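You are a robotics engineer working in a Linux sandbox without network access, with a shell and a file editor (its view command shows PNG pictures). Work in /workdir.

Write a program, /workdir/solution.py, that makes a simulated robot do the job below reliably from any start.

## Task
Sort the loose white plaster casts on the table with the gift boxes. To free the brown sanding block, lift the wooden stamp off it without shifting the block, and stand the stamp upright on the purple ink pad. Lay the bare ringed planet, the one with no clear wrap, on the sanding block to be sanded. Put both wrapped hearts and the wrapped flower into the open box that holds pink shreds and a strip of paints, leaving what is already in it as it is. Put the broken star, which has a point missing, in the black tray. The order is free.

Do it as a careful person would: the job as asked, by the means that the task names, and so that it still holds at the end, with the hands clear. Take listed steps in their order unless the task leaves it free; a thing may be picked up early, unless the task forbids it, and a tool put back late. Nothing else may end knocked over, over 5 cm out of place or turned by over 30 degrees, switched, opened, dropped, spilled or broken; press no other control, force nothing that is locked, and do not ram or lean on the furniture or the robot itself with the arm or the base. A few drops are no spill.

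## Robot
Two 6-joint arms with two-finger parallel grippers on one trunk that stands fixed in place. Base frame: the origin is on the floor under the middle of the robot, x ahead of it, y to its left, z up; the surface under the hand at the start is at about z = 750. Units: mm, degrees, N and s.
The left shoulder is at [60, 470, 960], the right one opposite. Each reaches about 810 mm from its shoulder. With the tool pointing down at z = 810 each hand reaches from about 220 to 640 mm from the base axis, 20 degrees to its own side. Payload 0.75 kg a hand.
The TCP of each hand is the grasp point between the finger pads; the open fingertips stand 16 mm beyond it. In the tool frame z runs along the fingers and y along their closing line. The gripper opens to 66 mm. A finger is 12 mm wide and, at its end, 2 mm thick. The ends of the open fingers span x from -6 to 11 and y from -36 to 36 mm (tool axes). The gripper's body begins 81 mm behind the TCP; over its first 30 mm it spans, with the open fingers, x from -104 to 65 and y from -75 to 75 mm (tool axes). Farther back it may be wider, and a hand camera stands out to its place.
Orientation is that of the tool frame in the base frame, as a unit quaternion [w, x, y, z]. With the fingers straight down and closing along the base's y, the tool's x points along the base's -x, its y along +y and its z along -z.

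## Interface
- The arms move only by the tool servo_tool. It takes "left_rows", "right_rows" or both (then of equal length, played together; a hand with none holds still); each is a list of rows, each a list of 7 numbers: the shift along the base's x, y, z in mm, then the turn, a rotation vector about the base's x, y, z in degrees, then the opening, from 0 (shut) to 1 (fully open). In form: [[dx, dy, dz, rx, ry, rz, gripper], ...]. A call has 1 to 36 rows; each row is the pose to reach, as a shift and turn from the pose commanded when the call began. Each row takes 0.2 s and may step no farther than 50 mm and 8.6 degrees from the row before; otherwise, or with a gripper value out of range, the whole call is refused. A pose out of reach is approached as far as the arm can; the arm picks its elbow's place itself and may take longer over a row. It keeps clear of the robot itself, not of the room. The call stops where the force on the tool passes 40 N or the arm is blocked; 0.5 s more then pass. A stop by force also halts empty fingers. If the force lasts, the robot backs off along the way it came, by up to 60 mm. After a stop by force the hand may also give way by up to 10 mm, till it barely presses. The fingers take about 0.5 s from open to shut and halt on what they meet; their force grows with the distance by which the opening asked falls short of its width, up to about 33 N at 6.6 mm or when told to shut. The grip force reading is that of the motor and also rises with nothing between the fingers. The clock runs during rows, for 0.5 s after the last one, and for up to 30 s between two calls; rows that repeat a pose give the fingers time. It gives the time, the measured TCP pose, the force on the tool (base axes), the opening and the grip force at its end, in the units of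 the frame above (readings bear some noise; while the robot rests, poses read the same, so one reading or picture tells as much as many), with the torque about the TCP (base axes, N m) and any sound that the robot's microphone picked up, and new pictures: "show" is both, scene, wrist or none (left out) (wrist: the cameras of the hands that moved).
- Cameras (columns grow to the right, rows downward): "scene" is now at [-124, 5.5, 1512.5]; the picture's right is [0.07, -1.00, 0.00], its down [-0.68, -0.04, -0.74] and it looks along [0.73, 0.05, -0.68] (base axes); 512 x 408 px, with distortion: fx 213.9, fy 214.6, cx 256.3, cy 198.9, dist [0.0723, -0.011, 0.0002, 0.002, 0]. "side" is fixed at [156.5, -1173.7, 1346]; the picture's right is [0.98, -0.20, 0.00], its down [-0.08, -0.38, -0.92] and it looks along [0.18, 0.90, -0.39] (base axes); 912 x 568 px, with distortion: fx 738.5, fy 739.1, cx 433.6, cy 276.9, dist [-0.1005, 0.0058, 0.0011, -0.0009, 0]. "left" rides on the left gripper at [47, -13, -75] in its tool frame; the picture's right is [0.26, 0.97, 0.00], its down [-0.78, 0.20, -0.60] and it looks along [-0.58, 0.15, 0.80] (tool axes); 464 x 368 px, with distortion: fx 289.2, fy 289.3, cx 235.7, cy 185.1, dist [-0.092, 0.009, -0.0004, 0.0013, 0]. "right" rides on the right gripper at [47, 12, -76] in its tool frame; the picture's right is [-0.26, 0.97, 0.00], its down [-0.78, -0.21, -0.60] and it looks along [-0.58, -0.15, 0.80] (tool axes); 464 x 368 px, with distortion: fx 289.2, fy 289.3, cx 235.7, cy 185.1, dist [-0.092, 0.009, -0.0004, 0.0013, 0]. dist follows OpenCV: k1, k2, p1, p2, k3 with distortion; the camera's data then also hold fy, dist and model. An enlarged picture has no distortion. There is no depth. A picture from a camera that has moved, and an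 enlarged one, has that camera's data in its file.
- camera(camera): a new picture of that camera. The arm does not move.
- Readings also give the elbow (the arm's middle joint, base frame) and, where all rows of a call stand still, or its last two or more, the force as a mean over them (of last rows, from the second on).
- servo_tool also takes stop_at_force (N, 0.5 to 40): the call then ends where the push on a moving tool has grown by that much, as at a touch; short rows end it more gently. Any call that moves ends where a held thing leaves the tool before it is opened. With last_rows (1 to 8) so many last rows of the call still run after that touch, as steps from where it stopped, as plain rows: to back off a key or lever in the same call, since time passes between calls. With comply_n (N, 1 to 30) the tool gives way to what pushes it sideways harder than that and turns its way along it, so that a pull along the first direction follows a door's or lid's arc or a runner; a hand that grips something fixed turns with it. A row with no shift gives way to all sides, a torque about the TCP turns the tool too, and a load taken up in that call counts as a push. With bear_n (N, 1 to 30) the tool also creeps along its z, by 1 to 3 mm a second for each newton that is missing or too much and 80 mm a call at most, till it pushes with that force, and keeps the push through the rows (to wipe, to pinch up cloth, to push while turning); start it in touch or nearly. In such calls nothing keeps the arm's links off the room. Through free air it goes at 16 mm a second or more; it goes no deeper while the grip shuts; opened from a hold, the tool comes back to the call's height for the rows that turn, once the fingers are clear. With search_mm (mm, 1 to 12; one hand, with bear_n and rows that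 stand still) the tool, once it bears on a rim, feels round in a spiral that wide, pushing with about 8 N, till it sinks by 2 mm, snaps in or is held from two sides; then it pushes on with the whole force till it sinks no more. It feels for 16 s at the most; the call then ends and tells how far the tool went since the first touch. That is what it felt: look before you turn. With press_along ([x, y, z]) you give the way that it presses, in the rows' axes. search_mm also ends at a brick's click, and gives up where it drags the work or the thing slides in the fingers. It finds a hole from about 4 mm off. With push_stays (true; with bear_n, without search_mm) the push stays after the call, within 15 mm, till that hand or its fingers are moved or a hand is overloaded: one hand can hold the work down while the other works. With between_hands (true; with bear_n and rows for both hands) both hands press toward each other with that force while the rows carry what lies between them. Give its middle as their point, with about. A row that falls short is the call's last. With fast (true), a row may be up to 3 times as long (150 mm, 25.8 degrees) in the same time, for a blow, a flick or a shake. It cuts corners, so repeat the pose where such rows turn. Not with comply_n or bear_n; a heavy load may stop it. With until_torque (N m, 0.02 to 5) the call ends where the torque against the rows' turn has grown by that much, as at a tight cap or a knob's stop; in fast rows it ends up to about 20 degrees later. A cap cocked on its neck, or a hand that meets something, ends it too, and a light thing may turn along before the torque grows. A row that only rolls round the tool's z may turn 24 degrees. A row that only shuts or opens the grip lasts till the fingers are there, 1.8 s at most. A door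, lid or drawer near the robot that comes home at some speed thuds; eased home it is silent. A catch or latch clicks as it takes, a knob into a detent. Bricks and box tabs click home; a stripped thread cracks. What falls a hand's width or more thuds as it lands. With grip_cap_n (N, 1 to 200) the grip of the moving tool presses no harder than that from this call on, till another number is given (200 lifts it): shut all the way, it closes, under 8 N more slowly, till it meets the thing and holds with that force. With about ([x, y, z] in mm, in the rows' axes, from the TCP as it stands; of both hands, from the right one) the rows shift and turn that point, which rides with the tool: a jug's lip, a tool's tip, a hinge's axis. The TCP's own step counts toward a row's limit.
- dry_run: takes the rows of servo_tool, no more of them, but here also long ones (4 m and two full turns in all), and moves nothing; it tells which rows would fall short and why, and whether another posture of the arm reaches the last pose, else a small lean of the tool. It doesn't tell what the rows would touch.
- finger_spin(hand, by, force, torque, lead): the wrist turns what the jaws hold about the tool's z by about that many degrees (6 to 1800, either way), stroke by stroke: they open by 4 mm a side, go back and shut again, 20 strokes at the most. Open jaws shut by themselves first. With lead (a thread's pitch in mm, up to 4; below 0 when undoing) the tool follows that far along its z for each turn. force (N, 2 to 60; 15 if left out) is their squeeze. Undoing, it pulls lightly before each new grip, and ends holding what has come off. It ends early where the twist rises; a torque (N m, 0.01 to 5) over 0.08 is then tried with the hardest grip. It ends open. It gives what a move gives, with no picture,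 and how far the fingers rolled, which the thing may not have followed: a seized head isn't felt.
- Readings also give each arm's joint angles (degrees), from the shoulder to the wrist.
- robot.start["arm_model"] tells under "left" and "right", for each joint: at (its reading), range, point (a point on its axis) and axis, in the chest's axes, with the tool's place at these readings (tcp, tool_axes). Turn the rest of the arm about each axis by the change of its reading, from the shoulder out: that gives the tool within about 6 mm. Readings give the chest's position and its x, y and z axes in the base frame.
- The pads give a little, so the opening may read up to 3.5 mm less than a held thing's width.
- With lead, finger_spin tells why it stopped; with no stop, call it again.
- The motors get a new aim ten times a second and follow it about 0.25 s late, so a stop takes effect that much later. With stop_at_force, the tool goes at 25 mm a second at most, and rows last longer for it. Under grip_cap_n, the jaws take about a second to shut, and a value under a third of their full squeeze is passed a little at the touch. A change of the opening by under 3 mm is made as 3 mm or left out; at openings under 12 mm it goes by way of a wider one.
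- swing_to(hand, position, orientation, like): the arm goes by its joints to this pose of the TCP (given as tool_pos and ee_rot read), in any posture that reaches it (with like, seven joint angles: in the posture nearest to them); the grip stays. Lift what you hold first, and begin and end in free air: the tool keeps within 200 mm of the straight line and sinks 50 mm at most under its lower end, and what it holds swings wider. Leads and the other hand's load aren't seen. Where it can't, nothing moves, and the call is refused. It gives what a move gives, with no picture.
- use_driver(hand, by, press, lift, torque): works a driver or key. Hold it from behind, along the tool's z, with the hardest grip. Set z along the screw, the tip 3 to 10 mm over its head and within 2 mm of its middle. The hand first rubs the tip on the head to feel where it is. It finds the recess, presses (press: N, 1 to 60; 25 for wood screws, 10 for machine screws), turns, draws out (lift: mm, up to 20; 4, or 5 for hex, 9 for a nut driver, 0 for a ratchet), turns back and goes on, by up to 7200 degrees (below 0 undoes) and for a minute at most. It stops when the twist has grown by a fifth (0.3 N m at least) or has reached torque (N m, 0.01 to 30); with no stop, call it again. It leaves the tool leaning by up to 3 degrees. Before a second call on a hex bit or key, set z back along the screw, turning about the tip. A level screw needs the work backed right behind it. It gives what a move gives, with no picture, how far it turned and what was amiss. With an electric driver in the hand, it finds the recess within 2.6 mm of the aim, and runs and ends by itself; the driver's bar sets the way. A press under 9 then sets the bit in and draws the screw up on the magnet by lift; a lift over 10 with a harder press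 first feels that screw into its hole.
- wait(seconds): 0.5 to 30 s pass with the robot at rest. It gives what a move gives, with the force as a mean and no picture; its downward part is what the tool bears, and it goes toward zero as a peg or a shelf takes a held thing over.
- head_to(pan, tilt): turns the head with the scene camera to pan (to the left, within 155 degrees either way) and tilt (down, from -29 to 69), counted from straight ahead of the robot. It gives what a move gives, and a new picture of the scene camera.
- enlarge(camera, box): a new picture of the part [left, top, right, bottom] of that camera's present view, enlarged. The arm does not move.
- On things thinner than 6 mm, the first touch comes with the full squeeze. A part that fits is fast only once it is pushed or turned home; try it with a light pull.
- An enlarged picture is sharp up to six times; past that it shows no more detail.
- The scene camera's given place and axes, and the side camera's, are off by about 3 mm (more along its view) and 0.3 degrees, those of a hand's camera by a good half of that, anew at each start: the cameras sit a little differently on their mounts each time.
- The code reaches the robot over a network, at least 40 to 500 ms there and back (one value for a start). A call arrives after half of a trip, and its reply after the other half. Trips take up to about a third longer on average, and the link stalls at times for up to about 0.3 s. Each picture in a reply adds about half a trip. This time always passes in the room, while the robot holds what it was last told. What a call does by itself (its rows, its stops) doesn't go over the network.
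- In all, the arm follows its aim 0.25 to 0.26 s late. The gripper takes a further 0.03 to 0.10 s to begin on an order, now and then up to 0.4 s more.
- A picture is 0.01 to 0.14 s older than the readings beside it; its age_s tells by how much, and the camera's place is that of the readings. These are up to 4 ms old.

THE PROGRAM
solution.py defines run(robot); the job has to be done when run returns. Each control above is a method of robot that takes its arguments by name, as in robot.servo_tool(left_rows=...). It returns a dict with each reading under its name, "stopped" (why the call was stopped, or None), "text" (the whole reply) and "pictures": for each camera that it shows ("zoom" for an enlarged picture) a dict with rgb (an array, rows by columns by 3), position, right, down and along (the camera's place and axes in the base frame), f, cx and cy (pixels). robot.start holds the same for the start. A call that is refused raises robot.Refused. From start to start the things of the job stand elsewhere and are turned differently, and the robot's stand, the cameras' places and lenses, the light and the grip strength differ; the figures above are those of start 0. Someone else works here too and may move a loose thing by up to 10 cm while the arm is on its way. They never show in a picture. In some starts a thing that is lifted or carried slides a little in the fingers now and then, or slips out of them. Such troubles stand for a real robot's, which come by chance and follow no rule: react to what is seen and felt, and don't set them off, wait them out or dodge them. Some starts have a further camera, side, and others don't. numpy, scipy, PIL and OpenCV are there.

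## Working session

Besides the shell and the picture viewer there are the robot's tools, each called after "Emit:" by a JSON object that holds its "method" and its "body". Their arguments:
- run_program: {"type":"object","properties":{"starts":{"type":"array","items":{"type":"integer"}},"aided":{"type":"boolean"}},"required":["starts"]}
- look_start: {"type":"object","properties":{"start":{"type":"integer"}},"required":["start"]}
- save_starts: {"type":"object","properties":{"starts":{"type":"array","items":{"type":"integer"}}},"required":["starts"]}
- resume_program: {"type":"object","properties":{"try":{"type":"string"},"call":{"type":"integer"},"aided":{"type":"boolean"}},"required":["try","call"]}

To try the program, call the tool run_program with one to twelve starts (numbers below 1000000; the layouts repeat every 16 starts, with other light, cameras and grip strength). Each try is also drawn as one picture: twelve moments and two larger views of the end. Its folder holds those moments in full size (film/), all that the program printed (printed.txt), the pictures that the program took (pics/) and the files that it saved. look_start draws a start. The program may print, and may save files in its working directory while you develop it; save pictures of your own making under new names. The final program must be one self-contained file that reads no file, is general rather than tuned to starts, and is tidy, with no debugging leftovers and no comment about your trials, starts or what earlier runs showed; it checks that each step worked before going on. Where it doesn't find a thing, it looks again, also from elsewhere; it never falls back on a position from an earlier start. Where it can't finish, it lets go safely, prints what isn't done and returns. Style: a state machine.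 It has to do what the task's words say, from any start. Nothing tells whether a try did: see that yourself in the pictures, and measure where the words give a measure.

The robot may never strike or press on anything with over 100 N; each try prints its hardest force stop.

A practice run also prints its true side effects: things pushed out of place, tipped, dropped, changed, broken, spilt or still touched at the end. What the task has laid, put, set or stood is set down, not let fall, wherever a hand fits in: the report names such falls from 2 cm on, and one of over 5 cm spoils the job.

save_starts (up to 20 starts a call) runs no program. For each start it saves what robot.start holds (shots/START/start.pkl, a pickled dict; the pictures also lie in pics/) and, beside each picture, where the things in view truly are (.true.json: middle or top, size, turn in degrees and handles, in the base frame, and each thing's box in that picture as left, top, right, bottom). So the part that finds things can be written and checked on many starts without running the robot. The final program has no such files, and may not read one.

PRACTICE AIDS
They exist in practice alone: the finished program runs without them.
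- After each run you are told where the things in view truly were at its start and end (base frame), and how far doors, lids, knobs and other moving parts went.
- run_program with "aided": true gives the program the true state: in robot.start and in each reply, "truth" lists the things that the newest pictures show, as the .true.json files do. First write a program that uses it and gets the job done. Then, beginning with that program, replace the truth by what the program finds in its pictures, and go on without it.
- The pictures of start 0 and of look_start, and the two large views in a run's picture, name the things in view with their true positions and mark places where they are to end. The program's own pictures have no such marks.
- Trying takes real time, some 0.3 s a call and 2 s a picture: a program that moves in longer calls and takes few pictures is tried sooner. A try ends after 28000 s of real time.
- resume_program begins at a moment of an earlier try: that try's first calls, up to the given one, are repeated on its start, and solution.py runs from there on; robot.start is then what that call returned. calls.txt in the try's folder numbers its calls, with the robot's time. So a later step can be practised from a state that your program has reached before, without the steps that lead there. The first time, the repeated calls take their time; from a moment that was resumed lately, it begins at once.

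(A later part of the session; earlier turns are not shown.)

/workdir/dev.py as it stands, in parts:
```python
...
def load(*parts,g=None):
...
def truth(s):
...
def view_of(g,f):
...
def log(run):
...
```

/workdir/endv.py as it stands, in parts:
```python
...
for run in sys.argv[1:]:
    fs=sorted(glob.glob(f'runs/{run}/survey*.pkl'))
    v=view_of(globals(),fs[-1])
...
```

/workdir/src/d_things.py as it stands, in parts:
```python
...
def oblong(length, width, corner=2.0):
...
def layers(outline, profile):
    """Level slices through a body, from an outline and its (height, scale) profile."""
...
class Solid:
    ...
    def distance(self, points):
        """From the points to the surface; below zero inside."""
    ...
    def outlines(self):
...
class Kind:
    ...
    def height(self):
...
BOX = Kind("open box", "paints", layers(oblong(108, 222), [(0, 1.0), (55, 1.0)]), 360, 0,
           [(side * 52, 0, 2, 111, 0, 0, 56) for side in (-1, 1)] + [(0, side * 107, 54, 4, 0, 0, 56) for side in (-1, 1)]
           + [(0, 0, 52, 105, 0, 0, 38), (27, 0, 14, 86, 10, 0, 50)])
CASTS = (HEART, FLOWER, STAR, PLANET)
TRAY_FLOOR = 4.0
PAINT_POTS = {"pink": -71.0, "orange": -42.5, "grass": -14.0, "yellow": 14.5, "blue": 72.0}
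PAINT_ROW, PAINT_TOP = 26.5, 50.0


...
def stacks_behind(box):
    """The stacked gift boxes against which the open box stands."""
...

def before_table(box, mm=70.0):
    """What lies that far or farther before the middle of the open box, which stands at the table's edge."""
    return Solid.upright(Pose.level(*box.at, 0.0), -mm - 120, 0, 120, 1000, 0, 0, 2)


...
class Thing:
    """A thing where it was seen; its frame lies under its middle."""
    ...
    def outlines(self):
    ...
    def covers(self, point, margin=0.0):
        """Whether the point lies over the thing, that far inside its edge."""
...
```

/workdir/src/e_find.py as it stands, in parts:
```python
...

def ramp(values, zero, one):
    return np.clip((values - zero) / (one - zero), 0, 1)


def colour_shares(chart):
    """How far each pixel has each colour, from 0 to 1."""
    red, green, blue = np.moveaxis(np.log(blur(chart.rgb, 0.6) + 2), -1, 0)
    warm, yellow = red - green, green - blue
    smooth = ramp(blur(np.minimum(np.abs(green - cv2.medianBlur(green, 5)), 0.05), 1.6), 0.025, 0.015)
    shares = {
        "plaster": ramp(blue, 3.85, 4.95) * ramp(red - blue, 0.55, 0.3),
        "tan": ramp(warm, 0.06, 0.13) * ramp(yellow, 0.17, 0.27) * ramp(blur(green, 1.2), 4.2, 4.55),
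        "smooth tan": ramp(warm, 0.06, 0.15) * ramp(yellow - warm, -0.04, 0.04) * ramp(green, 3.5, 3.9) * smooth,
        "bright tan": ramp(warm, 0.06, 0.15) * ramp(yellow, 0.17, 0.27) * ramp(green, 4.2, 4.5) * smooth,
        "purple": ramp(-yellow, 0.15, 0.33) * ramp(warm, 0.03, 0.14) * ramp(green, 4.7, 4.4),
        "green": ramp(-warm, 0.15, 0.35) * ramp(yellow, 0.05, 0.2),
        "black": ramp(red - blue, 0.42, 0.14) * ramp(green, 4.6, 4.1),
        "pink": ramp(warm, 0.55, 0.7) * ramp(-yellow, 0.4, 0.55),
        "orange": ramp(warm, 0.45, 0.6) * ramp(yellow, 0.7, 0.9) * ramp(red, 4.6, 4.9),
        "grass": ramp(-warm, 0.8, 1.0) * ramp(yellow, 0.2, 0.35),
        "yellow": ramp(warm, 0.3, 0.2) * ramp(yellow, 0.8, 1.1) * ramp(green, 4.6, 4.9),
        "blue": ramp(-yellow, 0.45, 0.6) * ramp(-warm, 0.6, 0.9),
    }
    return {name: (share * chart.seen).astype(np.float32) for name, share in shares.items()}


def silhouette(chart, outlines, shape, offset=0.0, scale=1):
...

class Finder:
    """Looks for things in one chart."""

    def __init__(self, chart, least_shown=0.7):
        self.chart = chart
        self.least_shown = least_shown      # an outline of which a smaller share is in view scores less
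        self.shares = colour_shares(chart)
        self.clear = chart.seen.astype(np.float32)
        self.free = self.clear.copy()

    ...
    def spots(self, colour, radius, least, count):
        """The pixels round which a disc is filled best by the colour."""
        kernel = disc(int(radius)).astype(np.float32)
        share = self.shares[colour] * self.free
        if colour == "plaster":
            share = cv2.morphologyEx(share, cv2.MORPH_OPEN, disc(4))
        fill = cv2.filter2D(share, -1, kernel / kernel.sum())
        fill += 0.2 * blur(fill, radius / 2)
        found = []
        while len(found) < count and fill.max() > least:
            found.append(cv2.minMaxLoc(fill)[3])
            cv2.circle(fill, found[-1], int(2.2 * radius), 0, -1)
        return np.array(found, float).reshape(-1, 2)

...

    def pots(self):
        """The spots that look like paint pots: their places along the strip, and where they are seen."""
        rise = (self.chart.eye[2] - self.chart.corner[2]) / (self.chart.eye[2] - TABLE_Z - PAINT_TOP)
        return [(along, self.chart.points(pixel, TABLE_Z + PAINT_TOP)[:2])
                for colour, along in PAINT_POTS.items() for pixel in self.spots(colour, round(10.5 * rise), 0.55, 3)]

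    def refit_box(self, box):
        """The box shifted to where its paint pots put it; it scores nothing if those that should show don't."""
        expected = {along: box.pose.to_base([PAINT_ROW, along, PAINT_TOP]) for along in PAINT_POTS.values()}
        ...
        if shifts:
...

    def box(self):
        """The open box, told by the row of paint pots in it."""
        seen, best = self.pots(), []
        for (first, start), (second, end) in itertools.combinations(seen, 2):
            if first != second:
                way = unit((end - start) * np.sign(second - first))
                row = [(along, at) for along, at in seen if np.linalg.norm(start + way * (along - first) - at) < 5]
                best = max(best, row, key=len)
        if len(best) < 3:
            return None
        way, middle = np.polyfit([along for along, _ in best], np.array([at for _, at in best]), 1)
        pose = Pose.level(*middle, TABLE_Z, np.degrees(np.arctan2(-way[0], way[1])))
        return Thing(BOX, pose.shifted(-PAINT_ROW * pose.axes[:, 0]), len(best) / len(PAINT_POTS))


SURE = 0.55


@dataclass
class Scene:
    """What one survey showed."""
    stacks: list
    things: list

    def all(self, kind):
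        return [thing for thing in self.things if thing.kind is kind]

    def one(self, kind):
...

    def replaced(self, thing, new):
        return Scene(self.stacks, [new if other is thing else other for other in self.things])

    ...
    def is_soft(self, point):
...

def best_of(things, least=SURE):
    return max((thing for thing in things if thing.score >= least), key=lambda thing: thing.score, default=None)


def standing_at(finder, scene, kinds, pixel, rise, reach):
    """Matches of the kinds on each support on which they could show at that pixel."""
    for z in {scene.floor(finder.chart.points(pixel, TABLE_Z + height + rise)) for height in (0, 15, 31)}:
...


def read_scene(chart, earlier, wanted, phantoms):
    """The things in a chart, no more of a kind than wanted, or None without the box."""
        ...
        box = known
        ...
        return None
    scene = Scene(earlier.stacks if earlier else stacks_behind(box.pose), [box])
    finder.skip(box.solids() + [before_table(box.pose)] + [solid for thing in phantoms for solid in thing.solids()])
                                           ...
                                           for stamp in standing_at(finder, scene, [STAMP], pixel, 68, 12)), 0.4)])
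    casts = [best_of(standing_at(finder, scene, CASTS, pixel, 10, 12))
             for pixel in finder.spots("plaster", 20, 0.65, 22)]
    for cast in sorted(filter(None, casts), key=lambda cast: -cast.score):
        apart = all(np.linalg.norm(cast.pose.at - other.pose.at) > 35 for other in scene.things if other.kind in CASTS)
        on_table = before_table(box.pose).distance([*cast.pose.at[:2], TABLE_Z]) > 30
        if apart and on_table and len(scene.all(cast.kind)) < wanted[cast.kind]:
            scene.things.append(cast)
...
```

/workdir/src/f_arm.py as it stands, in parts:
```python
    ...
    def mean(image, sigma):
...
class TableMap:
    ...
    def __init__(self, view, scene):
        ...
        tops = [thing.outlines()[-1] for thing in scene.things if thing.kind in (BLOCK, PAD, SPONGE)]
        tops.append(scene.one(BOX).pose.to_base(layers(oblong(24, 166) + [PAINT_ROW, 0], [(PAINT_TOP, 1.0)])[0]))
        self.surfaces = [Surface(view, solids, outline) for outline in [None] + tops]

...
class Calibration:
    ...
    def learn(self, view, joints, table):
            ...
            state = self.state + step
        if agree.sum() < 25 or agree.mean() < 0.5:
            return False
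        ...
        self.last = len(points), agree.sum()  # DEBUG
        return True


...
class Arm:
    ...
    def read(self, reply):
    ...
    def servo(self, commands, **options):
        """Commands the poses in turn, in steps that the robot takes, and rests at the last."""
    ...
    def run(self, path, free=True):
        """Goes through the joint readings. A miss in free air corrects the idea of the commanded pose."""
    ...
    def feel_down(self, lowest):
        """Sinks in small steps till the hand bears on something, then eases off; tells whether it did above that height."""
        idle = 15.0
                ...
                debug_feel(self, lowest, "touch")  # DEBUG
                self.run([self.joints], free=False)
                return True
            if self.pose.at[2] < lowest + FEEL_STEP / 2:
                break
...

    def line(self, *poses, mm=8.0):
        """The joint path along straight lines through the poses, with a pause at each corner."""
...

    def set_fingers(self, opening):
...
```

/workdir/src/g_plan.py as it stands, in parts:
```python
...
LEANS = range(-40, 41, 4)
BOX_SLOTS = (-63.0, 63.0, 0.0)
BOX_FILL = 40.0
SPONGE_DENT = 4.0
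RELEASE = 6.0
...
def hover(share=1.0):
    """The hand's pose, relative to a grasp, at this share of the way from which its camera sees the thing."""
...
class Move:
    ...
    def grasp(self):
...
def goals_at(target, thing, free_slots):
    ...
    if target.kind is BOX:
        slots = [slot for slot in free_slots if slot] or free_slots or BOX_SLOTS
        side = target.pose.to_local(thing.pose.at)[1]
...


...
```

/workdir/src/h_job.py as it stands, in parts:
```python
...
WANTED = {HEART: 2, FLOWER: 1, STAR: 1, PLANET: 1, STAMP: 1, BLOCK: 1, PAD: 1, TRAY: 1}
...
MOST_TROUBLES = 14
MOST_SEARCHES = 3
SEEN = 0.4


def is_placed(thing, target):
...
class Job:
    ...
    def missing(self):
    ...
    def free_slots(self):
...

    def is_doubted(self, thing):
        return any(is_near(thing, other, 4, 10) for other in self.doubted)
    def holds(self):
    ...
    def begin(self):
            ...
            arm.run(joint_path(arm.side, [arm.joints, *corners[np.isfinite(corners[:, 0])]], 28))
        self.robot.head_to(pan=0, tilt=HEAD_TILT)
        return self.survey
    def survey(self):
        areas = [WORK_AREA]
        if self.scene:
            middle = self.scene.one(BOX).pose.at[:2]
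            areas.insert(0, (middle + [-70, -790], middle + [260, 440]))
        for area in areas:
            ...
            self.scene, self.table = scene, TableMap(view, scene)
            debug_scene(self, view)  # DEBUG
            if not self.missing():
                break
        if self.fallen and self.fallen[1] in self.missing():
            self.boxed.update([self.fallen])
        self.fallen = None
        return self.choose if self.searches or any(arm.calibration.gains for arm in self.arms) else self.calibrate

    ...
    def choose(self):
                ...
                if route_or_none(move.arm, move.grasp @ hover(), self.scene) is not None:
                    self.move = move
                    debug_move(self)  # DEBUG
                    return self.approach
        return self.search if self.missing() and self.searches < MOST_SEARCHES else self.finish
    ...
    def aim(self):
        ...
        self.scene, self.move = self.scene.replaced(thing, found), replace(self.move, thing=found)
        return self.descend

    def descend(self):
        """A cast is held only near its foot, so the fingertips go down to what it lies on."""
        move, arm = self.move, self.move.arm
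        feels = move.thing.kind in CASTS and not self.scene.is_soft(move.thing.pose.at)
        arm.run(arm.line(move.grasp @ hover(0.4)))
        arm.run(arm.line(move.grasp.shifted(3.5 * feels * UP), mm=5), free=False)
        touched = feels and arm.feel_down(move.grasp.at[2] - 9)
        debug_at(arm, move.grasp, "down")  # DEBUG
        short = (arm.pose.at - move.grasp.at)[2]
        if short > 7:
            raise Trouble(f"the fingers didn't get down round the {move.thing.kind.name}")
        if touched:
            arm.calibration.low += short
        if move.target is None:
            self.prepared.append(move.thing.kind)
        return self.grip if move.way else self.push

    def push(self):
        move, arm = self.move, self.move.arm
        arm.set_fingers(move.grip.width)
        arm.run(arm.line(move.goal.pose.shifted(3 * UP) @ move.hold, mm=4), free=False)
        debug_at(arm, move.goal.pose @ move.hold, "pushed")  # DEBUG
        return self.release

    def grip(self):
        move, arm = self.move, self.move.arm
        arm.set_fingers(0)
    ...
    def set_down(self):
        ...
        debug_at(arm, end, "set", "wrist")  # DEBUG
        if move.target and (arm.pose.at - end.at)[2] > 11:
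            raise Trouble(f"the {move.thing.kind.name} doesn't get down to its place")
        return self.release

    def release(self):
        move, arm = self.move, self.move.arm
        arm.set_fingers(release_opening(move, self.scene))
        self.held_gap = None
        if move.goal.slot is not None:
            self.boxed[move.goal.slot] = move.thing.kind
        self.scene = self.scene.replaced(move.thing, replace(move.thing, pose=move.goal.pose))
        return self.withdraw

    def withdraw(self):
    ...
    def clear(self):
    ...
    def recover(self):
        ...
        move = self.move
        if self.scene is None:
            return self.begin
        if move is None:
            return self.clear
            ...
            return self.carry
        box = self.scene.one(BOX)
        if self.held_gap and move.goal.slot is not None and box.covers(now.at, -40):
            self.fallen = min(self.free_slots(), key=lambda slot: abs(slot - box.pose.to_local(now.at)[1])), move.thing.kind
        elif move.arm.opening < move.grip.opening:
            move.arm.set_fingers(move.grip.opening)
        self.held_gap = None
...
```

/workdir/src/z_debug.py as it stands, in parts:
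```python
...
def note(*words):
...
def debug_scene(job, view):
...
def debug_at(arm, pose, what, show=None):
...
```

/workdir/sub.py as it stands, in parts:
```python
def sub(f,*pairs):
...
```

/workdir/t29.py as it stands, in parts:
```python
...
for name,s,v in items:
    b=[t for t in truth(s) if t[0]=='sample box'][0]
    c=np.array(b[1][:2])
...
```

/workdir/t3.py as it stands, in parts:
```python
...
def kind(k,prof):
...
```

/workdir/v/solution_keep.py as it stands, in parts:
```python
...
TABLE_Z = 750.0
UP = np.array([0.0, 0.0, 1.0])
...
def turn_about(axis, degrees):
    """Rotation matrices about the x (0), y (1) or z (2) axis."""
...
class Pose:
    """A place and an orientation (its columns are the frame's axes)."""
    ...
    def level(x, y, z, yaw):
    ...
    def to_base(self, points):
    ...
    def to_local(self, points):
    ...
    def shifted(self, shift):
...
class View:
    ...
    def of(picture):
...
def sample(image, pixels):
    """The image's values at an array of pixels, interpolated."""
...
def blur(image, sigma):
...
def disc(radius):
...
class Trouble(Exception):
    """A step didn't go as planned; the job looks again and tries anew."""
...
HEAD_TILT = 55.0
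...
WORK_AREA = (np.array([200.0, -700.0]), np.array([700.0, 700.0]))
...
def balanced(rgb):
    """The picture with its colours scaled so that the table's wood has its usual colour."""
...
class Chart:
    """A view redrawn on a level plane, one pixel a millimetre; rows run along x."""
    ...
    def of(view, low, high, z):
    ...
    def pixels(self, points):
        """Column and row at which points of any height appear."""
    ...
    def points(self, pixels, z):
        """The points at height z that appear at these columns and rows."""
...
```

View /workdir/v/end.png

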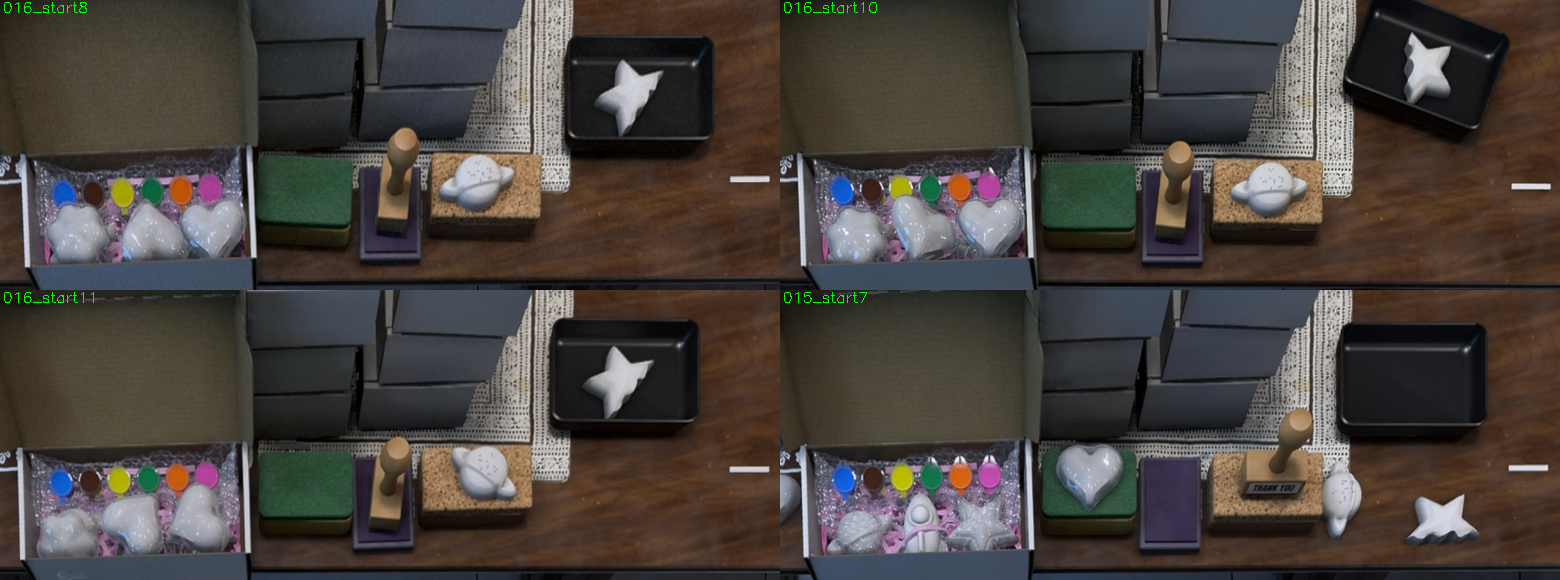

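View /workdir/v/m.png

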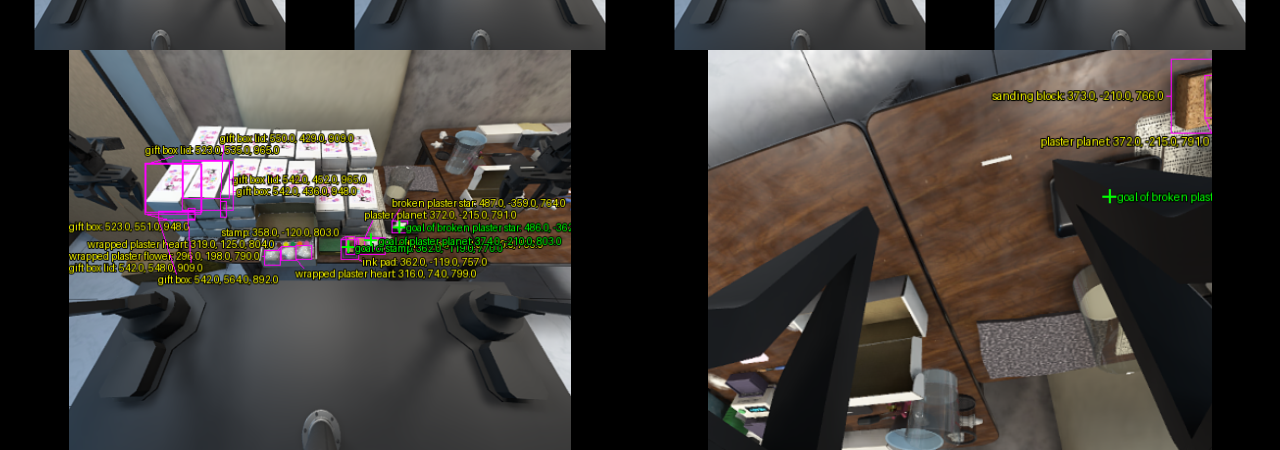

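```bash
cd /workdir; python3 - <<'EOF'
from sub import sub
import re
s=open('src/e_find.py').read()
a=s.index('    def pots(self):'); b=s.index('    def refit_box')
s=s[:a]+'''    def pot_radius(self):
        return round(10.5 * (self.chart.eye[2] - self.chart.corner[2]) / (self.chart.eye[2] - TABLE_Z - PAINT_TOP))

    def pots(self):
        """The spots that look like paint pots: their places along the strip, and where they are seen."""
        return [(along, self.chart.points(pixel, TABLE_Z + PAINT_TOP)[:2])
                for colour, along in PAINT_POTS.items() for pixel in self.spots(colour, self.pot_radius(), 0.55, 3)]

'''+s[b:]
a=s.index('    def box(self):'); b=s.index('SURE = 0.55')
s=s[:a]+'''    def box(self):
        """The open box, told by the row of paint pots in it, some of whose lids may glare."""
        fills = {along: disc_mean(np.maximum(self.shares[colour], 0.8 * self.shares["glare"]), self.pot_radius())
                 for colour, along in PAINT_POTS.items()}
        yaws, boxes = np.arange(-45, 45, 0.25), []
        for first, at in self.pots():
            rows = {along: [*at, TABLE_Z + PAINT_TOP] + turn_about(2, yaws)[..., 1] * (along - first) for along in fills}
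            scores = np.mean([sample(fills[along], self.chart.pixels(rows[along])) for along in fills], axis=0)
            pose = Pose.level(*at, TABLE_Z, yaws[scores.argmax()]) @ Pose.level(-PAINT_ROW, -first, 0, 0)
            boxes.append(Thing(BOX, pose, float(scores.max())))
        return best_of(boxes, 0.45)


'''+s[b:]
open('src/e_find.py','w').write(s)
sub('e_find.py','''        "blue": ramp(-yellow, 0.45, 0.6) * ramp(-warm, 0.6, 0.9),
''','''        "blue": ramp(-yellow, 0.45, 0.6) * ramp(-warm, 0.6, 0.9),
        "glare": ramp(np.minimum(np.minimum(red, green), blue), 4.3, 4.9),
''','''        kernel = disc(int(radius)).astype(np.float32)
''','','''cv2.filter2D(share, -1, kernel / kernel.sum())''','disc_mean(share, int(radius))',
'''class Finder:
''','''def best_of(things, least=SURE):
    return max((thing for thing in things if thing.score >= least), key=lambda thing: thing.score, default=None)


class Finder:
''','''SURE = 0.55


@dataclass''','@dataclass','''def best_of(things, least=SURE):
    return max((thing for thing in things if thing.score >= least), key=lambda thing: thing.score, default=None)


def standing_at''','def standing_at','''def ramp(values, zero, one):
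    return np.clip((values - zero) / (one - zero), 0, 1)
''','''SURE = 0.55


def ramp(values, zero, one):
    return np.clip((values - zero) / (one - zero), 0, 1)


def disc_mean(image, radius):
    return cv2.filter2D(image, -1, np.float32(disc(radius) / disc(radius).sum()))
''')
sub('f_arm.py','''        tops.append(scene.one(BOX).pose.to_base(layers(oblong(24, 166) + [PAINT_ROW, 0], [(PAINT_TOP, 1.0)])[0]))
''','','agree.sum() < 25 or','agree.sum() < 20 or')
EOF
cat sub.py; cat > t34.py <<'EOF'
from dev import *
load(g=globals())
np.set_printoptions(precision=1,suppress=True,linewidth=220)
from multiprocessing import Pool
fs=[]
for r in sorted(glob.glob('runs/0[0-9][0-9]_start*')):
    f=sorted(glob.glob(r+'/survey*.pkl'))
    if f and int(r[5:8])>=int(sys.argv[1]): fs+=sorted({f[0],f[-1],f[len(f)//2]})
SURE=0.3
best_of.__defaults__=(0.3,)
def job(f):
    v=view_of(globals(),f); v=replace(v,rgb=balanced(v.rgb))
    sc=read_scene(Chart.of(v,*WORK_AREA,TABLE_Z+10),None,{k:4 for k in WANTED},[]); b=sc.one(BOX)
    s=int(f.split('start')[1].split('/')[0]); tb=[t for t in truth(s) if t[0]=='sample box'][0][1]
    return '%s box %s y%.1f s%.2f | '%(f[5:-4].replace('/survey',' '),(b.pose.at-tb)[:2],b.pose.yaw,b.score)+' '.join('%s%.2f'%(t.kind.name.split()[-1][:3],t.score)+('@%d,%d'%tuple((t.pose.at-b.pose.at)[:2]) if t.score<0.58 else '') for t in sc.things if t.kind in CASTS)
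with Pool(2) as p:
    for o in p.imap(job,fs): print(o)
EOF
python3 t34.py 9
```

```text
def sub(f,*pairs):
    f='/workdir/src/'+f
    s=open(f).read()
    for a,b in zip(pairs[::2],pairs[1::2]):
        assert s.count(a)==1,(f,a,s.count(a))
        s=s.replace(a,b)
    open(f,'w').write(s)
009_start0 00 box [-1.1 -0.9] y1.2 s0.90 | sta0.79 hea0.75 flo0.70 hea0.67 pla0.62 pla0.46@323,-835 pla0.45@282,-835 hea0.40@66,204 sta0.37@141,-382 sta0.35@100,-423 sta0.33@336,-426 pla0.32@83,266
009_start0 19 box [-4.9  0.4] y0.5 s0.90 | flo0.70 hea0.66 pla0.62 sta0.58 pla0.46@327,-836 pla0.45@285,-836 hea0.37@70,203 sta0.37@145,-383 sta0.35@106,-424 sta0.34@340,-427 pla0.30@86,265
009_start0 36 box [-7.5  1.6] y0.0 s0.90 | pla0.62 pla0.60 sta0.57@173,-513 hea0.42@121,-381 hea0.37@72,202 hea0.35@125,-426 sta0.33@260,-426 pla0.31@88,264 sta0.30@193,-424
009_start1 00 box [-6.   1.4] y1.2 s0.90 | flo0.81 sta0.78 hea0.76 hea0.69 pla0.69 hea0.41@67,-415 hea0.40@66,205
009_start1 14 box [-6.   1.4] y1.2 s0.89 | sta0.73 hea0.72 pla0.71 hea0.68 hea0.43@82,218 hea0.39@119,-403
009_start1 24 box [-6.1  1.7] y3.0 s0.89 | sta0.72 pla0.72 hea0.69 hea0.51@76,-417 hea0.42@119,-403 hea0.39@66,204
009_start2 00 box [-3.  -0.1] y1.2 s0.89 | sta0.81 flo0.75 hea0.74 hea0.66 pla0.65 hea0.49@86,-418 pla0.43@324,-833 hea0.42@-33,469 sta0.33@322,-423 pla0.31@82,267 pla0.31@177,-411 sta0.30@263,-823
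009_start2 29 box [-6.6 -2.1] y3.3 s0.90 | hea0.73 sta0.71 pla0.66 pla0.52@285,-832 hea0.45@89,-416 hea0.39@235,-417 hea0.39@69,207 pla0.36@291,-417 pla0.32@85,269
009_start2 56 box [-6.6 -2.1] y3.3 s0.90 | hea0.73 sta0.71 pla0.66 pla0.52@285,-832 hea0.45@89,-416 hea0.39@235,-417 hea0.38@69,207 pla0.36@291,-417 pla0.33@85,269
009_start3 00 box [-2.6  6.5] y0.8 s0.84 | sta0.86 hea0.75 flo0.75 pla0.72 hea0.63 hea0.47@77,-413 hea0.42@197,-418 sta0.32@154,-421
009_start3 25 box [-3.5  6.6] y0.0 s0.88 | flo0.74 pla0.71 hea0.65 sta0.62 hea0.47@78,-413 hea0.44@84,218 hea0.40@200,-419
009_start3 49 box [-3.5  6.6] y0.0 s0.88 | flo0.74 pla0.71 hea0.65 sta0.62 hea0.46@78,-413 hea0.44@84,218 hea0.41@199,-419
010_start4 00 box [-8.9  0.8] y1.0 s0.86 | sta0.76 hea0.76 pla0.69 flo0.69 hea0.65 flo0.40@72,-414 sta0.36@153,-409 hea0.34@83,262 hea0.32@224,-427
010_start4 20 box [-8.6  0.7] y1.2 s0.86 | pla0.82 hea0.72 sta0.71 flo0.67 hea0.66 hea0.49@76,-419 hea0.42@81,219
010_start4 40 box [-8.9  0.8] y1.0 s0.87 | sta0.71 pla0.67 hea0.65 hea0.50@76,-419 hea0.42@81,219 hea0.38@120,-405
010_start5 00 box [-4.1  3.3] y1.8 s0.88 | sta0.89 flo0.78 pla0.71 hea0.68 hea0.68 pla0.43@69,-412 hea0.41@66,204 hea0.36@133,-399
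010_start5 26 box [-4.2  3.2] y1.8 s0.88 | flo0.77 pla0.73 hea0.71 sta0.68 hea0.68 hea0.41@66,204 hea0.34@153,-390
010_start5 51 box [-5.2  3.2] y2.0 s0.87 | pla0.78 hea0.71 sta0.67 hea0.51@75,-413 hea0.47@117,-373 hea0.42@67,205 flo0.36@162,-394
010_start6 00 box [-0.9 -5.8] y1.5 s0.89 | sta0.85 flo0.82 pla0.67 hea0.66 hea0.61 pla0.43@322,-837 hea0.42@-12,468 pla0.39@275,-837 hea0.38@115,-418 pla0.36@252,-421 flo0.32@182,-405
010_start6 04 box [-0.9 -5.8] y1.5 s0.89 | sta0.85 flo0.83 pla0.69 hea0.65 hea0.62 pla0.52@274,-836 hea0.44@267,-423 hea0.38@67,205 pla0.32@83,266
010_start7 00 box [-7.3 -1.3] y1.5 s0.87 | flo0.71 pla0.68 hea0.68 sta0.67 hea0.65 flo0.41@73,-412 hea0.35@156,-404 hea0.32@226,-425
010_start7 03 box [-7.  -0.5] y1.2 s0.87 | flo0.71 pla0.69 sta0.67 hea0.65 hea0.64 flo0.40@74,-413 hea0.36@65,204 hea0.35@155,-404
010_start7 07 box [-7.  -0.5] y1.2 s0.87 | flo0.71 pla0.69 sta0.67 hea0.65 hea0.65 flo0.39@73,-413 hea0.36@65,204 hea0.35@155,-404
015_start5 00 box [-4.1  3.3] y1.8 s0.88 | sta0.89 flo0.78 pla0.71 hea0.68 hea0.68 pla0.43@69,-412 hea0.41@66,204 hea0.36@133,-399
015_start7 00 box [-7.3 -1.3] y1.5 s0.87 | flo0.72 hea0.68 pla0.68 sta0.66 hea0.64 flo0.40@74,-412 hea0.35@64,205 sta0.34@155,-407 hea0.32@227,-425
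016_start10 00 box [-8.2  4.8] y1.2 s0.91 | sta0.83 flo0.77 hea0.67 hea0.66 pla0.64 hea0.40@98,-421 hea0.39@66,206
016_start10 15 box [-11.9   4.5] y3.7 s0.90 | pla0.84 flo0.75 sta0.69 hea0.65 hea0.50@292,-837 hea0.44@87,-414 hea0.42@120,-378 sta0.35@297,-424 sta0.33@215,-423
016_start10 27 box [-9.4  2.8] y1.5 s0.88 | pla0.80 sta0.69 hea0.54@76,-418 hea0.50@290,-835 hea0.41@108,-377 hea0.37@83,222 pla0.35@300,-426
016_start11 00 box [-2.2 -3.3] y1.8 s0.88 | hea0.78 flo0.71 pla0.69 hea0.68 sta0.66 flo0.42@74,-414 hea0.39@81,217 flo0.37@148,-399 flo0.36@184,-400 sta0.33@254,-427 pla0.31@80,265
016_start11 18 box [-3.5 -4. ] y3.3 s0.87 | hea0.78 sta0.76 flo0.73 pla0.60 hea0.43@120,-378 hea0.41@76,-418 hea0.38@82,217 pla0.37@290,-421 pla0.35@245,-426 pla0.33@157,-393
016_start11 36 box [-2.8 -3.7] y2.8 s0.88 | pla0.76 sta0.74 hea0.54@77,-418 hea0.40@110,-378 hea0.38@81,217 pla0.37@291,-421 pla0.35@244,-426 sta0.32@178,-400 pla0.31@81,265
016_start8 00 box [-2.9  3.1] y2.0 s0.83 | hea0.75 sta0.74 flo0.72 hea0.69 pla0.65 hea0.41@90,-408 hea0.40@81,218 flo0.38@167,-399 sta0.37@282,-836 sta0.31@73,259
016_start8 18 box [-5.9 -1. ] y3.3 s0.82 | sta0.79 hea0.75 flo0.72 pla0.67 hea0.40@84,223 hea0.38@233,-417 sta0.37@285,-832 sta0.34@126,-410 hea0.33@75,-414 sta0.32@75,263
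016_start8 33 box [-8.7  0.5] y2.0 s0.88 | sta0.77 pla0.70 hea0.39@70,208 hea0.38@234,-418 sta0.36@288,-833 sta0.34@129,-411 hea0.33@83,-415 sta0.32@79,262
016_start9 00 box [-2.2 -6.1] y1.8 s0.81 | sta0.81 flo0.76 hea0.74 pla0.68 hea0.66 hea0.45@88,-418 hea0.43@81,219 pla0.38@218,-419 sta0.35@255,-426 pla0.31@164,-407
```

```bash
cd /workdir; cat > t35.py <<'EOF'
from dev import *
load(g=globals())
np.set_printoptions(precision=2,suppress=True,linewidth=220)
from multiprocessing import Pool
fs=[]
for r in sorted(glob.glob('runs/0[0-9][0-9]_start*')):
    f=sorted(glob.glob(r+'/survey*.pkl'))
    if f and int(r[5:8])>=9: fs+=sorted({f[0],f[-1]})
best_of.__defaults__=(0.3,)
def job(f):
    v=view_of(globals(),f); v=replace(v,rgb=balanced(v.rgb)); ch=Chart.of(v,*WORK_AREA,TABLE_Z+10)
    sc=read_scene(ch,None,{k:4 for k in WANTED},[]); b=sc.one(BOX); F=Finder(ch)
    green=np.log(blur(ch.rgb,0.6)+2)[...,1]; rough=np.abs(green-cv2.medianBlur(green,5)); out=[]
    for t in sc.things:
        if t.kind in CASTS:
            m=cv2.erode(silhouette(ch,t.outlines(),green.shape),disc(3))>0
            out.append((t.score,np.median(rough[m])*100,np.minimum(rough[m],0.05).mean()*100,F.shares['plaster'][m].mean(),*(t.pose.at-b.pose.at)[:2],CASTS.index(t.kind)))
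    return out
with Pool(2) as p: R=np.array(sum(p.map(job,fs),[]))
T=R[R[:,0]>0.56]; Fp=R[(R[:,0]<=0.56)&(R[:,0]>0.4)]
for k in range(4): print(CASTS[k].name,np.percentile(T[T[:,6]==k][:,:4],[0,50,100],axis=0).T.tolist().__repr__()[:0],np.percentile(T[T[:,6]==k][:,:4],[0,50,100],axis=0).T.ravel())
print(Fp[np.argsort(Fp[:,2])][:22])
EOF
python3 t35.py
```

```text
heart  [0.61 0.68 0.78 0.27 0.43 0.67 0.78 1.04 1.28 0.91 0.96 0.99]
flower  [0.69 0.75 0.83 0.27 0.39 0.49 0.77 0.9  1.06 0.96 0.98 0.99]
broken star  [0.57 0.74 0.89 0.16 0.24 0.5  0.5  0.78 1.12 0.8  0.95 0.99]
planet  [0.6  0.69 0.8  0.03 0.74 0.93 0.25 1.49 1.72 0.74 0.95 1.  ]
[[   0.43    0.06    0.16    0.94  322.05 -837.75    3.  ]
 [   0.52    0.02    0.19    0.71  274.36 -836.67    3.  ]
 [   0.46    0.08    0.2     0.92  323.26 -835.69    3.  ]
 [   0.45    0.08    0.21    0.94  282.23 -835.68    3.  ]
 [   0.43    0.15    0.26    0.93  324.62 -833.97    3.  ]
 [   0.52    0.16    0.31    0.85  285.57 -832.47    3.  ]
 [   0.5     0.17    0.39    0.89  290.37 -835.76    0.  ]
 [   0.42    0.37    0.53    0.58  -12.07  468.81    0.  ]
 [   0.42    0.45    0.61    0.59  -33.51  469.1     0.  ]
 [   0.4     1.91    2.45    0.74   66.66  204.87    0.  ]
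 [   0.43    1.77    2.48    0.67   81.64  219.14    0.  ]
 [   0.42    2.16    2.57    0.7    81.39  219.2     0.  ]
 [   0.44    2.22    2.61    0.65   84.02  218.89    0.  ]
 [   0.4     2.29    2.63    0.74   81.39  218.89    0.  ]
 [   0.42    2.42    2.65    0.55   67.75  205.31    0.  ]
 [   0.41    2.68    2.68    0.55   67.57 -415.94    0.  ]
 [   0.41    2.56    2.68    0.7    66.62  204.67    0.  ]
 [   0.41    2.54    2.68    0.7    66.62  204.67    0.  ]
 [   0.4     3.07    2.86    0.62   72.91 -414.3     1.  ]
 [   0.41    3.29    2.87    0.61   73.83 -412.19    1.  ]
 [   0.47    3.06    2.87    0.7    77.6  -413.46    0.  ]
 [   0.46    3.34    2.93    0.7    78.55 -413.62    0.  ]]
```

```bash
cd /workdir; python3 - <<'EOF'
from sub import sub
sub('e_find.py','''    smooth = ramp(blur(np.minimum(np.abs(green - cv2.medianBlur(green, 5)), 0.05), 1.6), 0.025, 0.015)
''','''    rough = ramp(np.abs(green - cv2.medianBlur(green, 5)), 0, 0.05)
    smooth = ramp(blur(rough, 1.6), 0.5, 0.3)
''','''        "glare": ramp(''','''        "rough": rough,
        "glare": ramp(''',
'''    def pot_radius(self):''','''    def unless_lace(self, cast):
        """The cast, scoring less if its inside has the fine pattern of lace."""
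        inside = cv2.erode(silhouette(self.chart, cast.outlines(), self.clear.shape), disc(3))
        return replace(cast, score=cast.score - 0.15 * ramp(cv2.mean(self.shares["rough"], inside)[0], 0.36, 0.5))

    def pot_radius(self):''',
'SURE = 0.55','SURE = 0.5',
'''    casts = [best_of(standing_at(finder, scene, CASTS, pixel, 10, 12))
''','''    casts = [best_of(map(finder.unless_lace, standing_at(finder, scene, CASTS, pixel, 10, 12)))
''','''        on_table = before_table(box.pose).distance([*cast.pose.at[:2], TABLE_Z]) > 30
''','''        on_table = ((TABLE_SPAN[0] < (cast.pose.at - box.pose.at)[:2]) & ((cast.pose.at - box.pose.at)[:2] < TABLE_SPAN[1])).all()
''')
s=open('src/e_find.py').read()
s=s.replace('''        on_table = ((TABLE_SPAN[0] < (cast.pose.at - box.pose.at)[:2]) & ((cast.pose.at - box.pose.at)[:2] < TABLE_SPAN[1])).all()
        if apart and on_table and''','''        if apart and is_on_table(cast.pose.at, box.pose) and''')
open('src/e_find.py','w').write(s)
sub('d_things.py','''def before_table(box, mm=70.0):''','''def is_on_table(point, box):
    """Whether the point lies over the table that the open box stands on, not over the floor or the next table."""
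    x, y, _ = point - box.at
    return x > -40 and -775 < y < 520


def before_table(box, mm=70.0):''')
sub('f_arm.py','''        """Sinks in small steps till the hand bears on something, then eases off; tells whether it did above that height."""''',
'''        """Sinks in small steps till the hand bears on something; tells whether it did above that height."""''',
'''                self.run([self.joints], free=False)
                return True
''','''                return True
''','''    def line(self, *poses''','''    def ease_up(self, mm):
        """Takes the load off what the hand bears on, and rises by about so much."""
        goal = self.pose.shifted(mm * UP)
        self.run(self.line(goal), free=False)
        for _ in range(4):
            if self.pose.at[2] > goal.at[2] - 0.6:
                break
            self.servo([self.command.shifted(1.5 * UP)])

    def line(self, *poses''')
sub('h_job.py','''        feels = move.thing.kind in CASTS and not self.scene.is_soft(move.thing.pose.at)
        arm.run(arm.line(move.grasp @ hover(0.4)))
        arm.run(arm.line(move.grasp.shifted(3.5 * feels * UP), mm=5), free=False)
        touched = feels and arm.feel_down(move.grasp.at[2] - 9)
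        debug_at(arm, move.grasp, "down")  # DEBUG
        short = (arm.pose.at - move.grasp.at)[2]
        if short > 7:
            raise Trouble(f"the fingers didn't get down round the {move.thing.kind.name}")
        if touched:
            arm.calibration.low += short
        if move.target is None:
            self.prepared.append(move.thing.kind)
        return self.grip if move.way else self.push

    def push(self):
        move, arm = self.move, self.move.arm
        arm.set_fingers(move.grip.width)
''','''        feels = move.thing.kind in CASTS and not self.scene.is_soft(move.thing.pose.at)
        arm.run(arm.line(move.grasp @ hover(0.4)))
        arm.run(arm.line(move.grasp.shifted(3.5 * feels * UP), mm=5), free=False)
        touched = feels and arm.feel_down(move.grasp.at[2] - 9)
        debug_at(arm, move.grasp, "down")  # DEBUG
        short = (arm.pose.at - move.grasp.at)[2]
        if short > 7:
            raise Trouble(f"the fingers didn't get down round the {move.thing.kind.name}")
        if touched:
            arm.ease_up(0)
            arm.calibration.low += short
        return self.grip

    def push(self):
        """Lowers the parted fingers straight down between the thing and its neighbour, and draws it away."""
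        move, arm = self.move, self.move.arm
        arm.run(arm.line(move.grasp.shifted(38 * UP)))
        arm.run(arm.line(move.grasp.shifted(3 * UP), mm=4), free=False)
        debug_at(arm, move.grasp, "fork")  # DEBUG
        if (arm.pose.at - move.grasp.at)[2] > 9:
            raise Trouble(f"the fingers didn't get down behind the {move.thing.kind.name}")
        arm.set_fingers(move.grip.width)
''','''        return self.descend

''','''        return self.descend if self.move.way else self.push

''','''        if move.target and (arm.pose.at - end.at)[2] > 11:
            raise Trouble(f"the {move.thing.kind.name} doesn't get down to its place")
        return self.release
''','''        if move.target and (arm.pose.at - end.at)[2] > 11:
            raise Trouble(f"the {move.thing.kind.name} doesn't get down to its place")
        if not self.holds():
            raise Trouble(f"the {move.thing.kind.name} has slipped")
        arm.ease_up(2.0 if move.thing.kind in CASTS else 0.0)   # or the parting fingertips would drag the support along
        debug_at(arm, end, "eased")  # DEBUG
        return self.release
''','''        if move.goal.slot is not None:
            self.boxed[move.goal.slot] = move.thing.kind
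''','''        if move.goal.slot is not None:
            self.delivered = move.goal.slot, move.thing.kind
        if move.prepares:
            self.prepared.append(move.thing.kind)
''')
EOF
grep -n "fallen\|prepared\|may_prepare" src/*.py
```

```text
src/g_plan.py:273:def plan_errand(arms, thing, target, scene, free_slots, may_prepare):
src/g_plan.py:279:    if may_prepare:
src/g_plan.py:280:        prepared = plan_push(arms, thing, scene) or plan_shift(arms, thing, scene)
src/g_plan.py:281:        moves += [replace(prepared, cost=prepared.cost + 12)] if prepared else []
src/h_job.py:37:        self.fallen = None      # the slot over which a cast slipped out, and its kind
src/h_job.py:39:        self.prepared = []      # the kinds that were moved only to make room
src/h_job.py:123:        if self.fallen and self.fallen[1] in self.missing():
src/h_job.py:124:            self.boxed.update([self.fallen])
src/h_job.py:125:        self.fallen = None
src/h_job.py:164:            may_prepare = thing.kind in CASTS and self.prepared.count(thing.kind) < 3
src/h_job.py:165:            for move in plan_errand(self.arms, thing, target, self.scene, self.free_slots(), may_prepare):
src/h_job.py:263:            self.prepared.append(move.thing.kind)
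src/h_job.py:297:            self.fallen = min(self.free_slots(), key=lambda slot: abs(slot - box.pose.to_local(now.at)[1])), move.thing.kind
```

```bash
cd /workdir; cat > t36.py <<'EOF'
from dev import *
load(g=globals())
np.set_printoptions(precision=2,suppress=True,linewidth=220)
from multiprocessing import Pool
rs=[r for r in sorted(glob.glob('runs/0[0-9][0-9]_start*')) if int(r[5:8])>=int(sys.argv[1]) and len(glob.glob(r+'/survey*.pkl'))>3]
def job(r):
    o=r[5:]; last=None
    for f in sorted(glob.glob(r+'/survey*.pkl')):
        v=view_of(globals(),f); v=replace(v,rgb=balanced(v.rgb)); ch=Chart.of(v,*WORK_AREA,TABLE_Z+10); F=Finder(ch); b=F.box()
        if b is None: continue
        px=ch.pixels(b.pose.to_base([[-10,s,55] for s in (-63,0,63)]))
        share=F.shares['plaster']*ramp(blur(F.shares['rough'],1.6),0.55,0.35)
        x=sample(disc_mean(share,22),px)
        if last is None or np.abs(x-last).max()>0.08: o+=' '+str(x); last=x
    return o
with Pool(2) as p:
    for o in p.imap(job,rs): print(o)
EOF
python3 t36.py 9
```

```text
009_start0 [0.48 0.39 0.4 ] [0.76 0.38 0.42] [0.7  0.48 0.68] [0.58 0.89 0.69]
009_start1 [0.35 0.35 0.3 ] [0.34 0.33 0.42] [0.76 0.36 0.49]
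009_start2 [0.43 0.38 0.37] [0.9  0.38 0.45] [0.89 0.35 0.66]
009_start3 [0.4  0.42 0.37] [0.52 0.43 0.86]
010_start4 [0.46 0.45 0.39] [0.46 0.44 0.66] [0.58 0.43 0.64]
010_start5 [0.44 0.42 0.44] [0.52 0.4  0.91] [0.93 0.39 0.92]
016_start10 [0.44 0.4  0.34] [0.92 0.4  0.42] [0.92 0.38 0.85] [0.84 0.89 0.79]
016_start11 [0.56 0.48 0.47] [0.92 0.45 0.5 ] [0.92 0.43 0.75] [0.92 0.94 0.63]
016_start8 [0.43 0.39 0.33] [0.84 0.4  0.38] [0.85 0.39 0.94] [0.85 0.72 0.92]
```

```bash
cd /workdir; python3 - <<'EOF'
from sub import sub
sub('g_plan.py','''BOX_SLOTS = (-63.0, 63.0, 0.0)
BOX_FILL = 40.0
''','')
sub('d_things.py','''TRAY_FLOOR = 4.0
''','''TRAY_FLOOR = 4.0
BOX_SLOTS = (-63.0, 63.0, 0.0)      # places along the box for one cast each
BOX_FILL = 40.0                     # height of what already lies there
''')
sub('e_find.py','''    def box(self):''','''    def whiteness(self, box):
        """How much of each slot of the box is filled by plain white plaster."""
        plain = self.shares["plaster"] * ramp(blur(self.shares["rough"], 1.6), 0.55, 0.35)
        pixels = self.chart.pixels(box.pose.to_base([[-10, slot, BOX_FILL + 15] for slot in BOX_SLOTS]))
        return dict(zip(BOX_SLOTS, sample(disc_mean(plain, 22), pixels)))

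    def box(self):''','''    stacks: list
    things: list
''','''    stacks: list
    things: list
    whiteness: dict
''','''        return Scene(self.stacks, [new if other is thing else other for other in self.things])''',
'''        return replace(self, things=[new if other is thing else other for other in self.things])''',
'''stacks_behind(box.pose), [box])''','''stacks_behind(box.pose), [box], finder.whiteness(box))''')
sub('h_job.py','''        self.fallen = None      # the slot over which a cast slipped out, and its kind
''','''        self.delivered = None   # the kind that last left the hand for the box, and its slot unless it slipped out
''','''        if move.prepares:
            self.prepared.append(move.thing.kind)
''','','''            self.delivered = move.goal.slot, move.thing.kind
''','''            self.delivered = move.thing.kind, move.goal.slot
''','''self.prepared.count(thing.kind) < 3''','''self.prepared.count(thing.kind) < MOST_PREPARATIONS''',
'''                    self.move = move
''','''                    self.move = move
                    self.prepared += [] if move.target else [thing.kind]
''','''MOST_SEARCHES = 3
''','''MOST_SEARCHES = 3
MOST_PREPARATIONS = 5
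HEAD_PANS = (0, 12, -12, 0)
''','''        self.robot.head_to(pan=0, tilt=HEAD_TILT)''','''        self.robot.head_to(pan=HEAD_PANS[self.troubles], tilt=HEAD_TILT)''',
'''        if self.scene is None:
            return self.begin
''','''        if self.scene is None:
            return self.begin if self.troubles < len(HEAD_PANS) else self.finish
''','''        areas = [WORK_AREA]
        if self.scene:
            middle = self.scene.one(BOX).pose.at[:2]
''','''        areas, before = [WORK_AREA], self.scene
        if before:
            middle = before.one(BOX).pose.at[:2]
''','''            debug_scene(self, view)  # DEBUG
            if not self.missing():
                break
        if self.fallen and self.fallen[1] in self.missing():
            self.boxed.update([self.fallen])
        self.fallen = None
''','''            debug_scene(self, view)  # DEBUG
            if self.delivered:
                self.count_delivery(before)
            if not self.missing():
                break
''','''    def is_doubted(self''','''    def count_delivery(self, before):
        """Counts the delivered cast as boxed if it no longer shows outside and a slot has become whiter."""
        (kind, aimed_at), self.delivered = self.delivered, None
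        gains = {slot: self.scene.whiteness[slot] - before.whiteness[slot] + 0.08 * (slot == aimed_at)
                 for slot in self.free_slots()}
        note("  gains", {k: round(float(v), 2) for k, v in gains.items()})  # DEBUG
        if kind in self.missing() and max(gains.values()) > 0.15:
            self.boxed[max(gains, key=gains.get)] = kind

    def is_doubted(self''','''        box = self.scene.one(BOX)
        if self.held_gap and move.goal.slot is not None and box.covers(now.at, -40):
            self.fallen = min(self.free_slots(), key=lambda slot: abs(slot - box.pose.to_local(now.at)[1])), move.thing.kind
        elif move.arm.opening < move.grip.opening:
''','''        if self.held_gap and move.goal.slot is not None and self.scene.one(BOX).covers(now.at, -40):
            self.delivered = move.thing.kind, None
        elif move.arm.opening < move.grip.opening:
''')
sub('g_plan.py','''or free_slots or BOX_SLOTS''','or free_slots')
EOF
python3 build.py; cat build.py; timeout 500 python3 t19.py 0 9 2>&1 | tail -20
```

```text
1699 lines
import glob,sys,re
final='final' in sys.argv
parts=[open(f).read().rstrip('\n') for f in sorted(glob.glob('/workdir/src/*.py')) if not (final and 'z_debug' in f)]
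text='\n\n\n'.join(parts)+'\n'
if final: text=''.join(l for l in text.splitlines(True) if '# DEBUG' not in l)
open('/workdir/solution.py','w').write(text)
compile(text,'solution.py','exec'); print(len(text.splitlines()),'lines')
Traceback (most recent call last):
  File "/workdir/t19.py", line 8, in <module>
    sc=scene_of(s); sc.things=[noisy(t) for t in sc.things]
  File "/workdir/t5.py", line 15, in scene_of
    return Scene(stacks_behind(b.pose),th)
TypeError: Scene.__init__() missing 1 required positional argument: 'whiteness'
```

```bash
cd /workdir; sed -i 's/return Scene(stacks_behind(b.pose),th)/return Scene(stacks_behind(b.pose),th,{})/' t5.py; timeout 500 python3 t19.py 9 2>&1 | tail -20
```

```text
9 19s LEFT [] 
   heart r y42 l24 q5=28 room8 t0 up24 bk12 q4=0>-7,39 g-63.0 cost41
   PRE lanet r y90 l20 q5=42 room5 t0 PUSH q4=30>29,43 gNone cost20
   PRE heart l y129 l-24 q5=17 room10 t-30 up16 bk0 q4=-37>-42,33 gNone cost31
```

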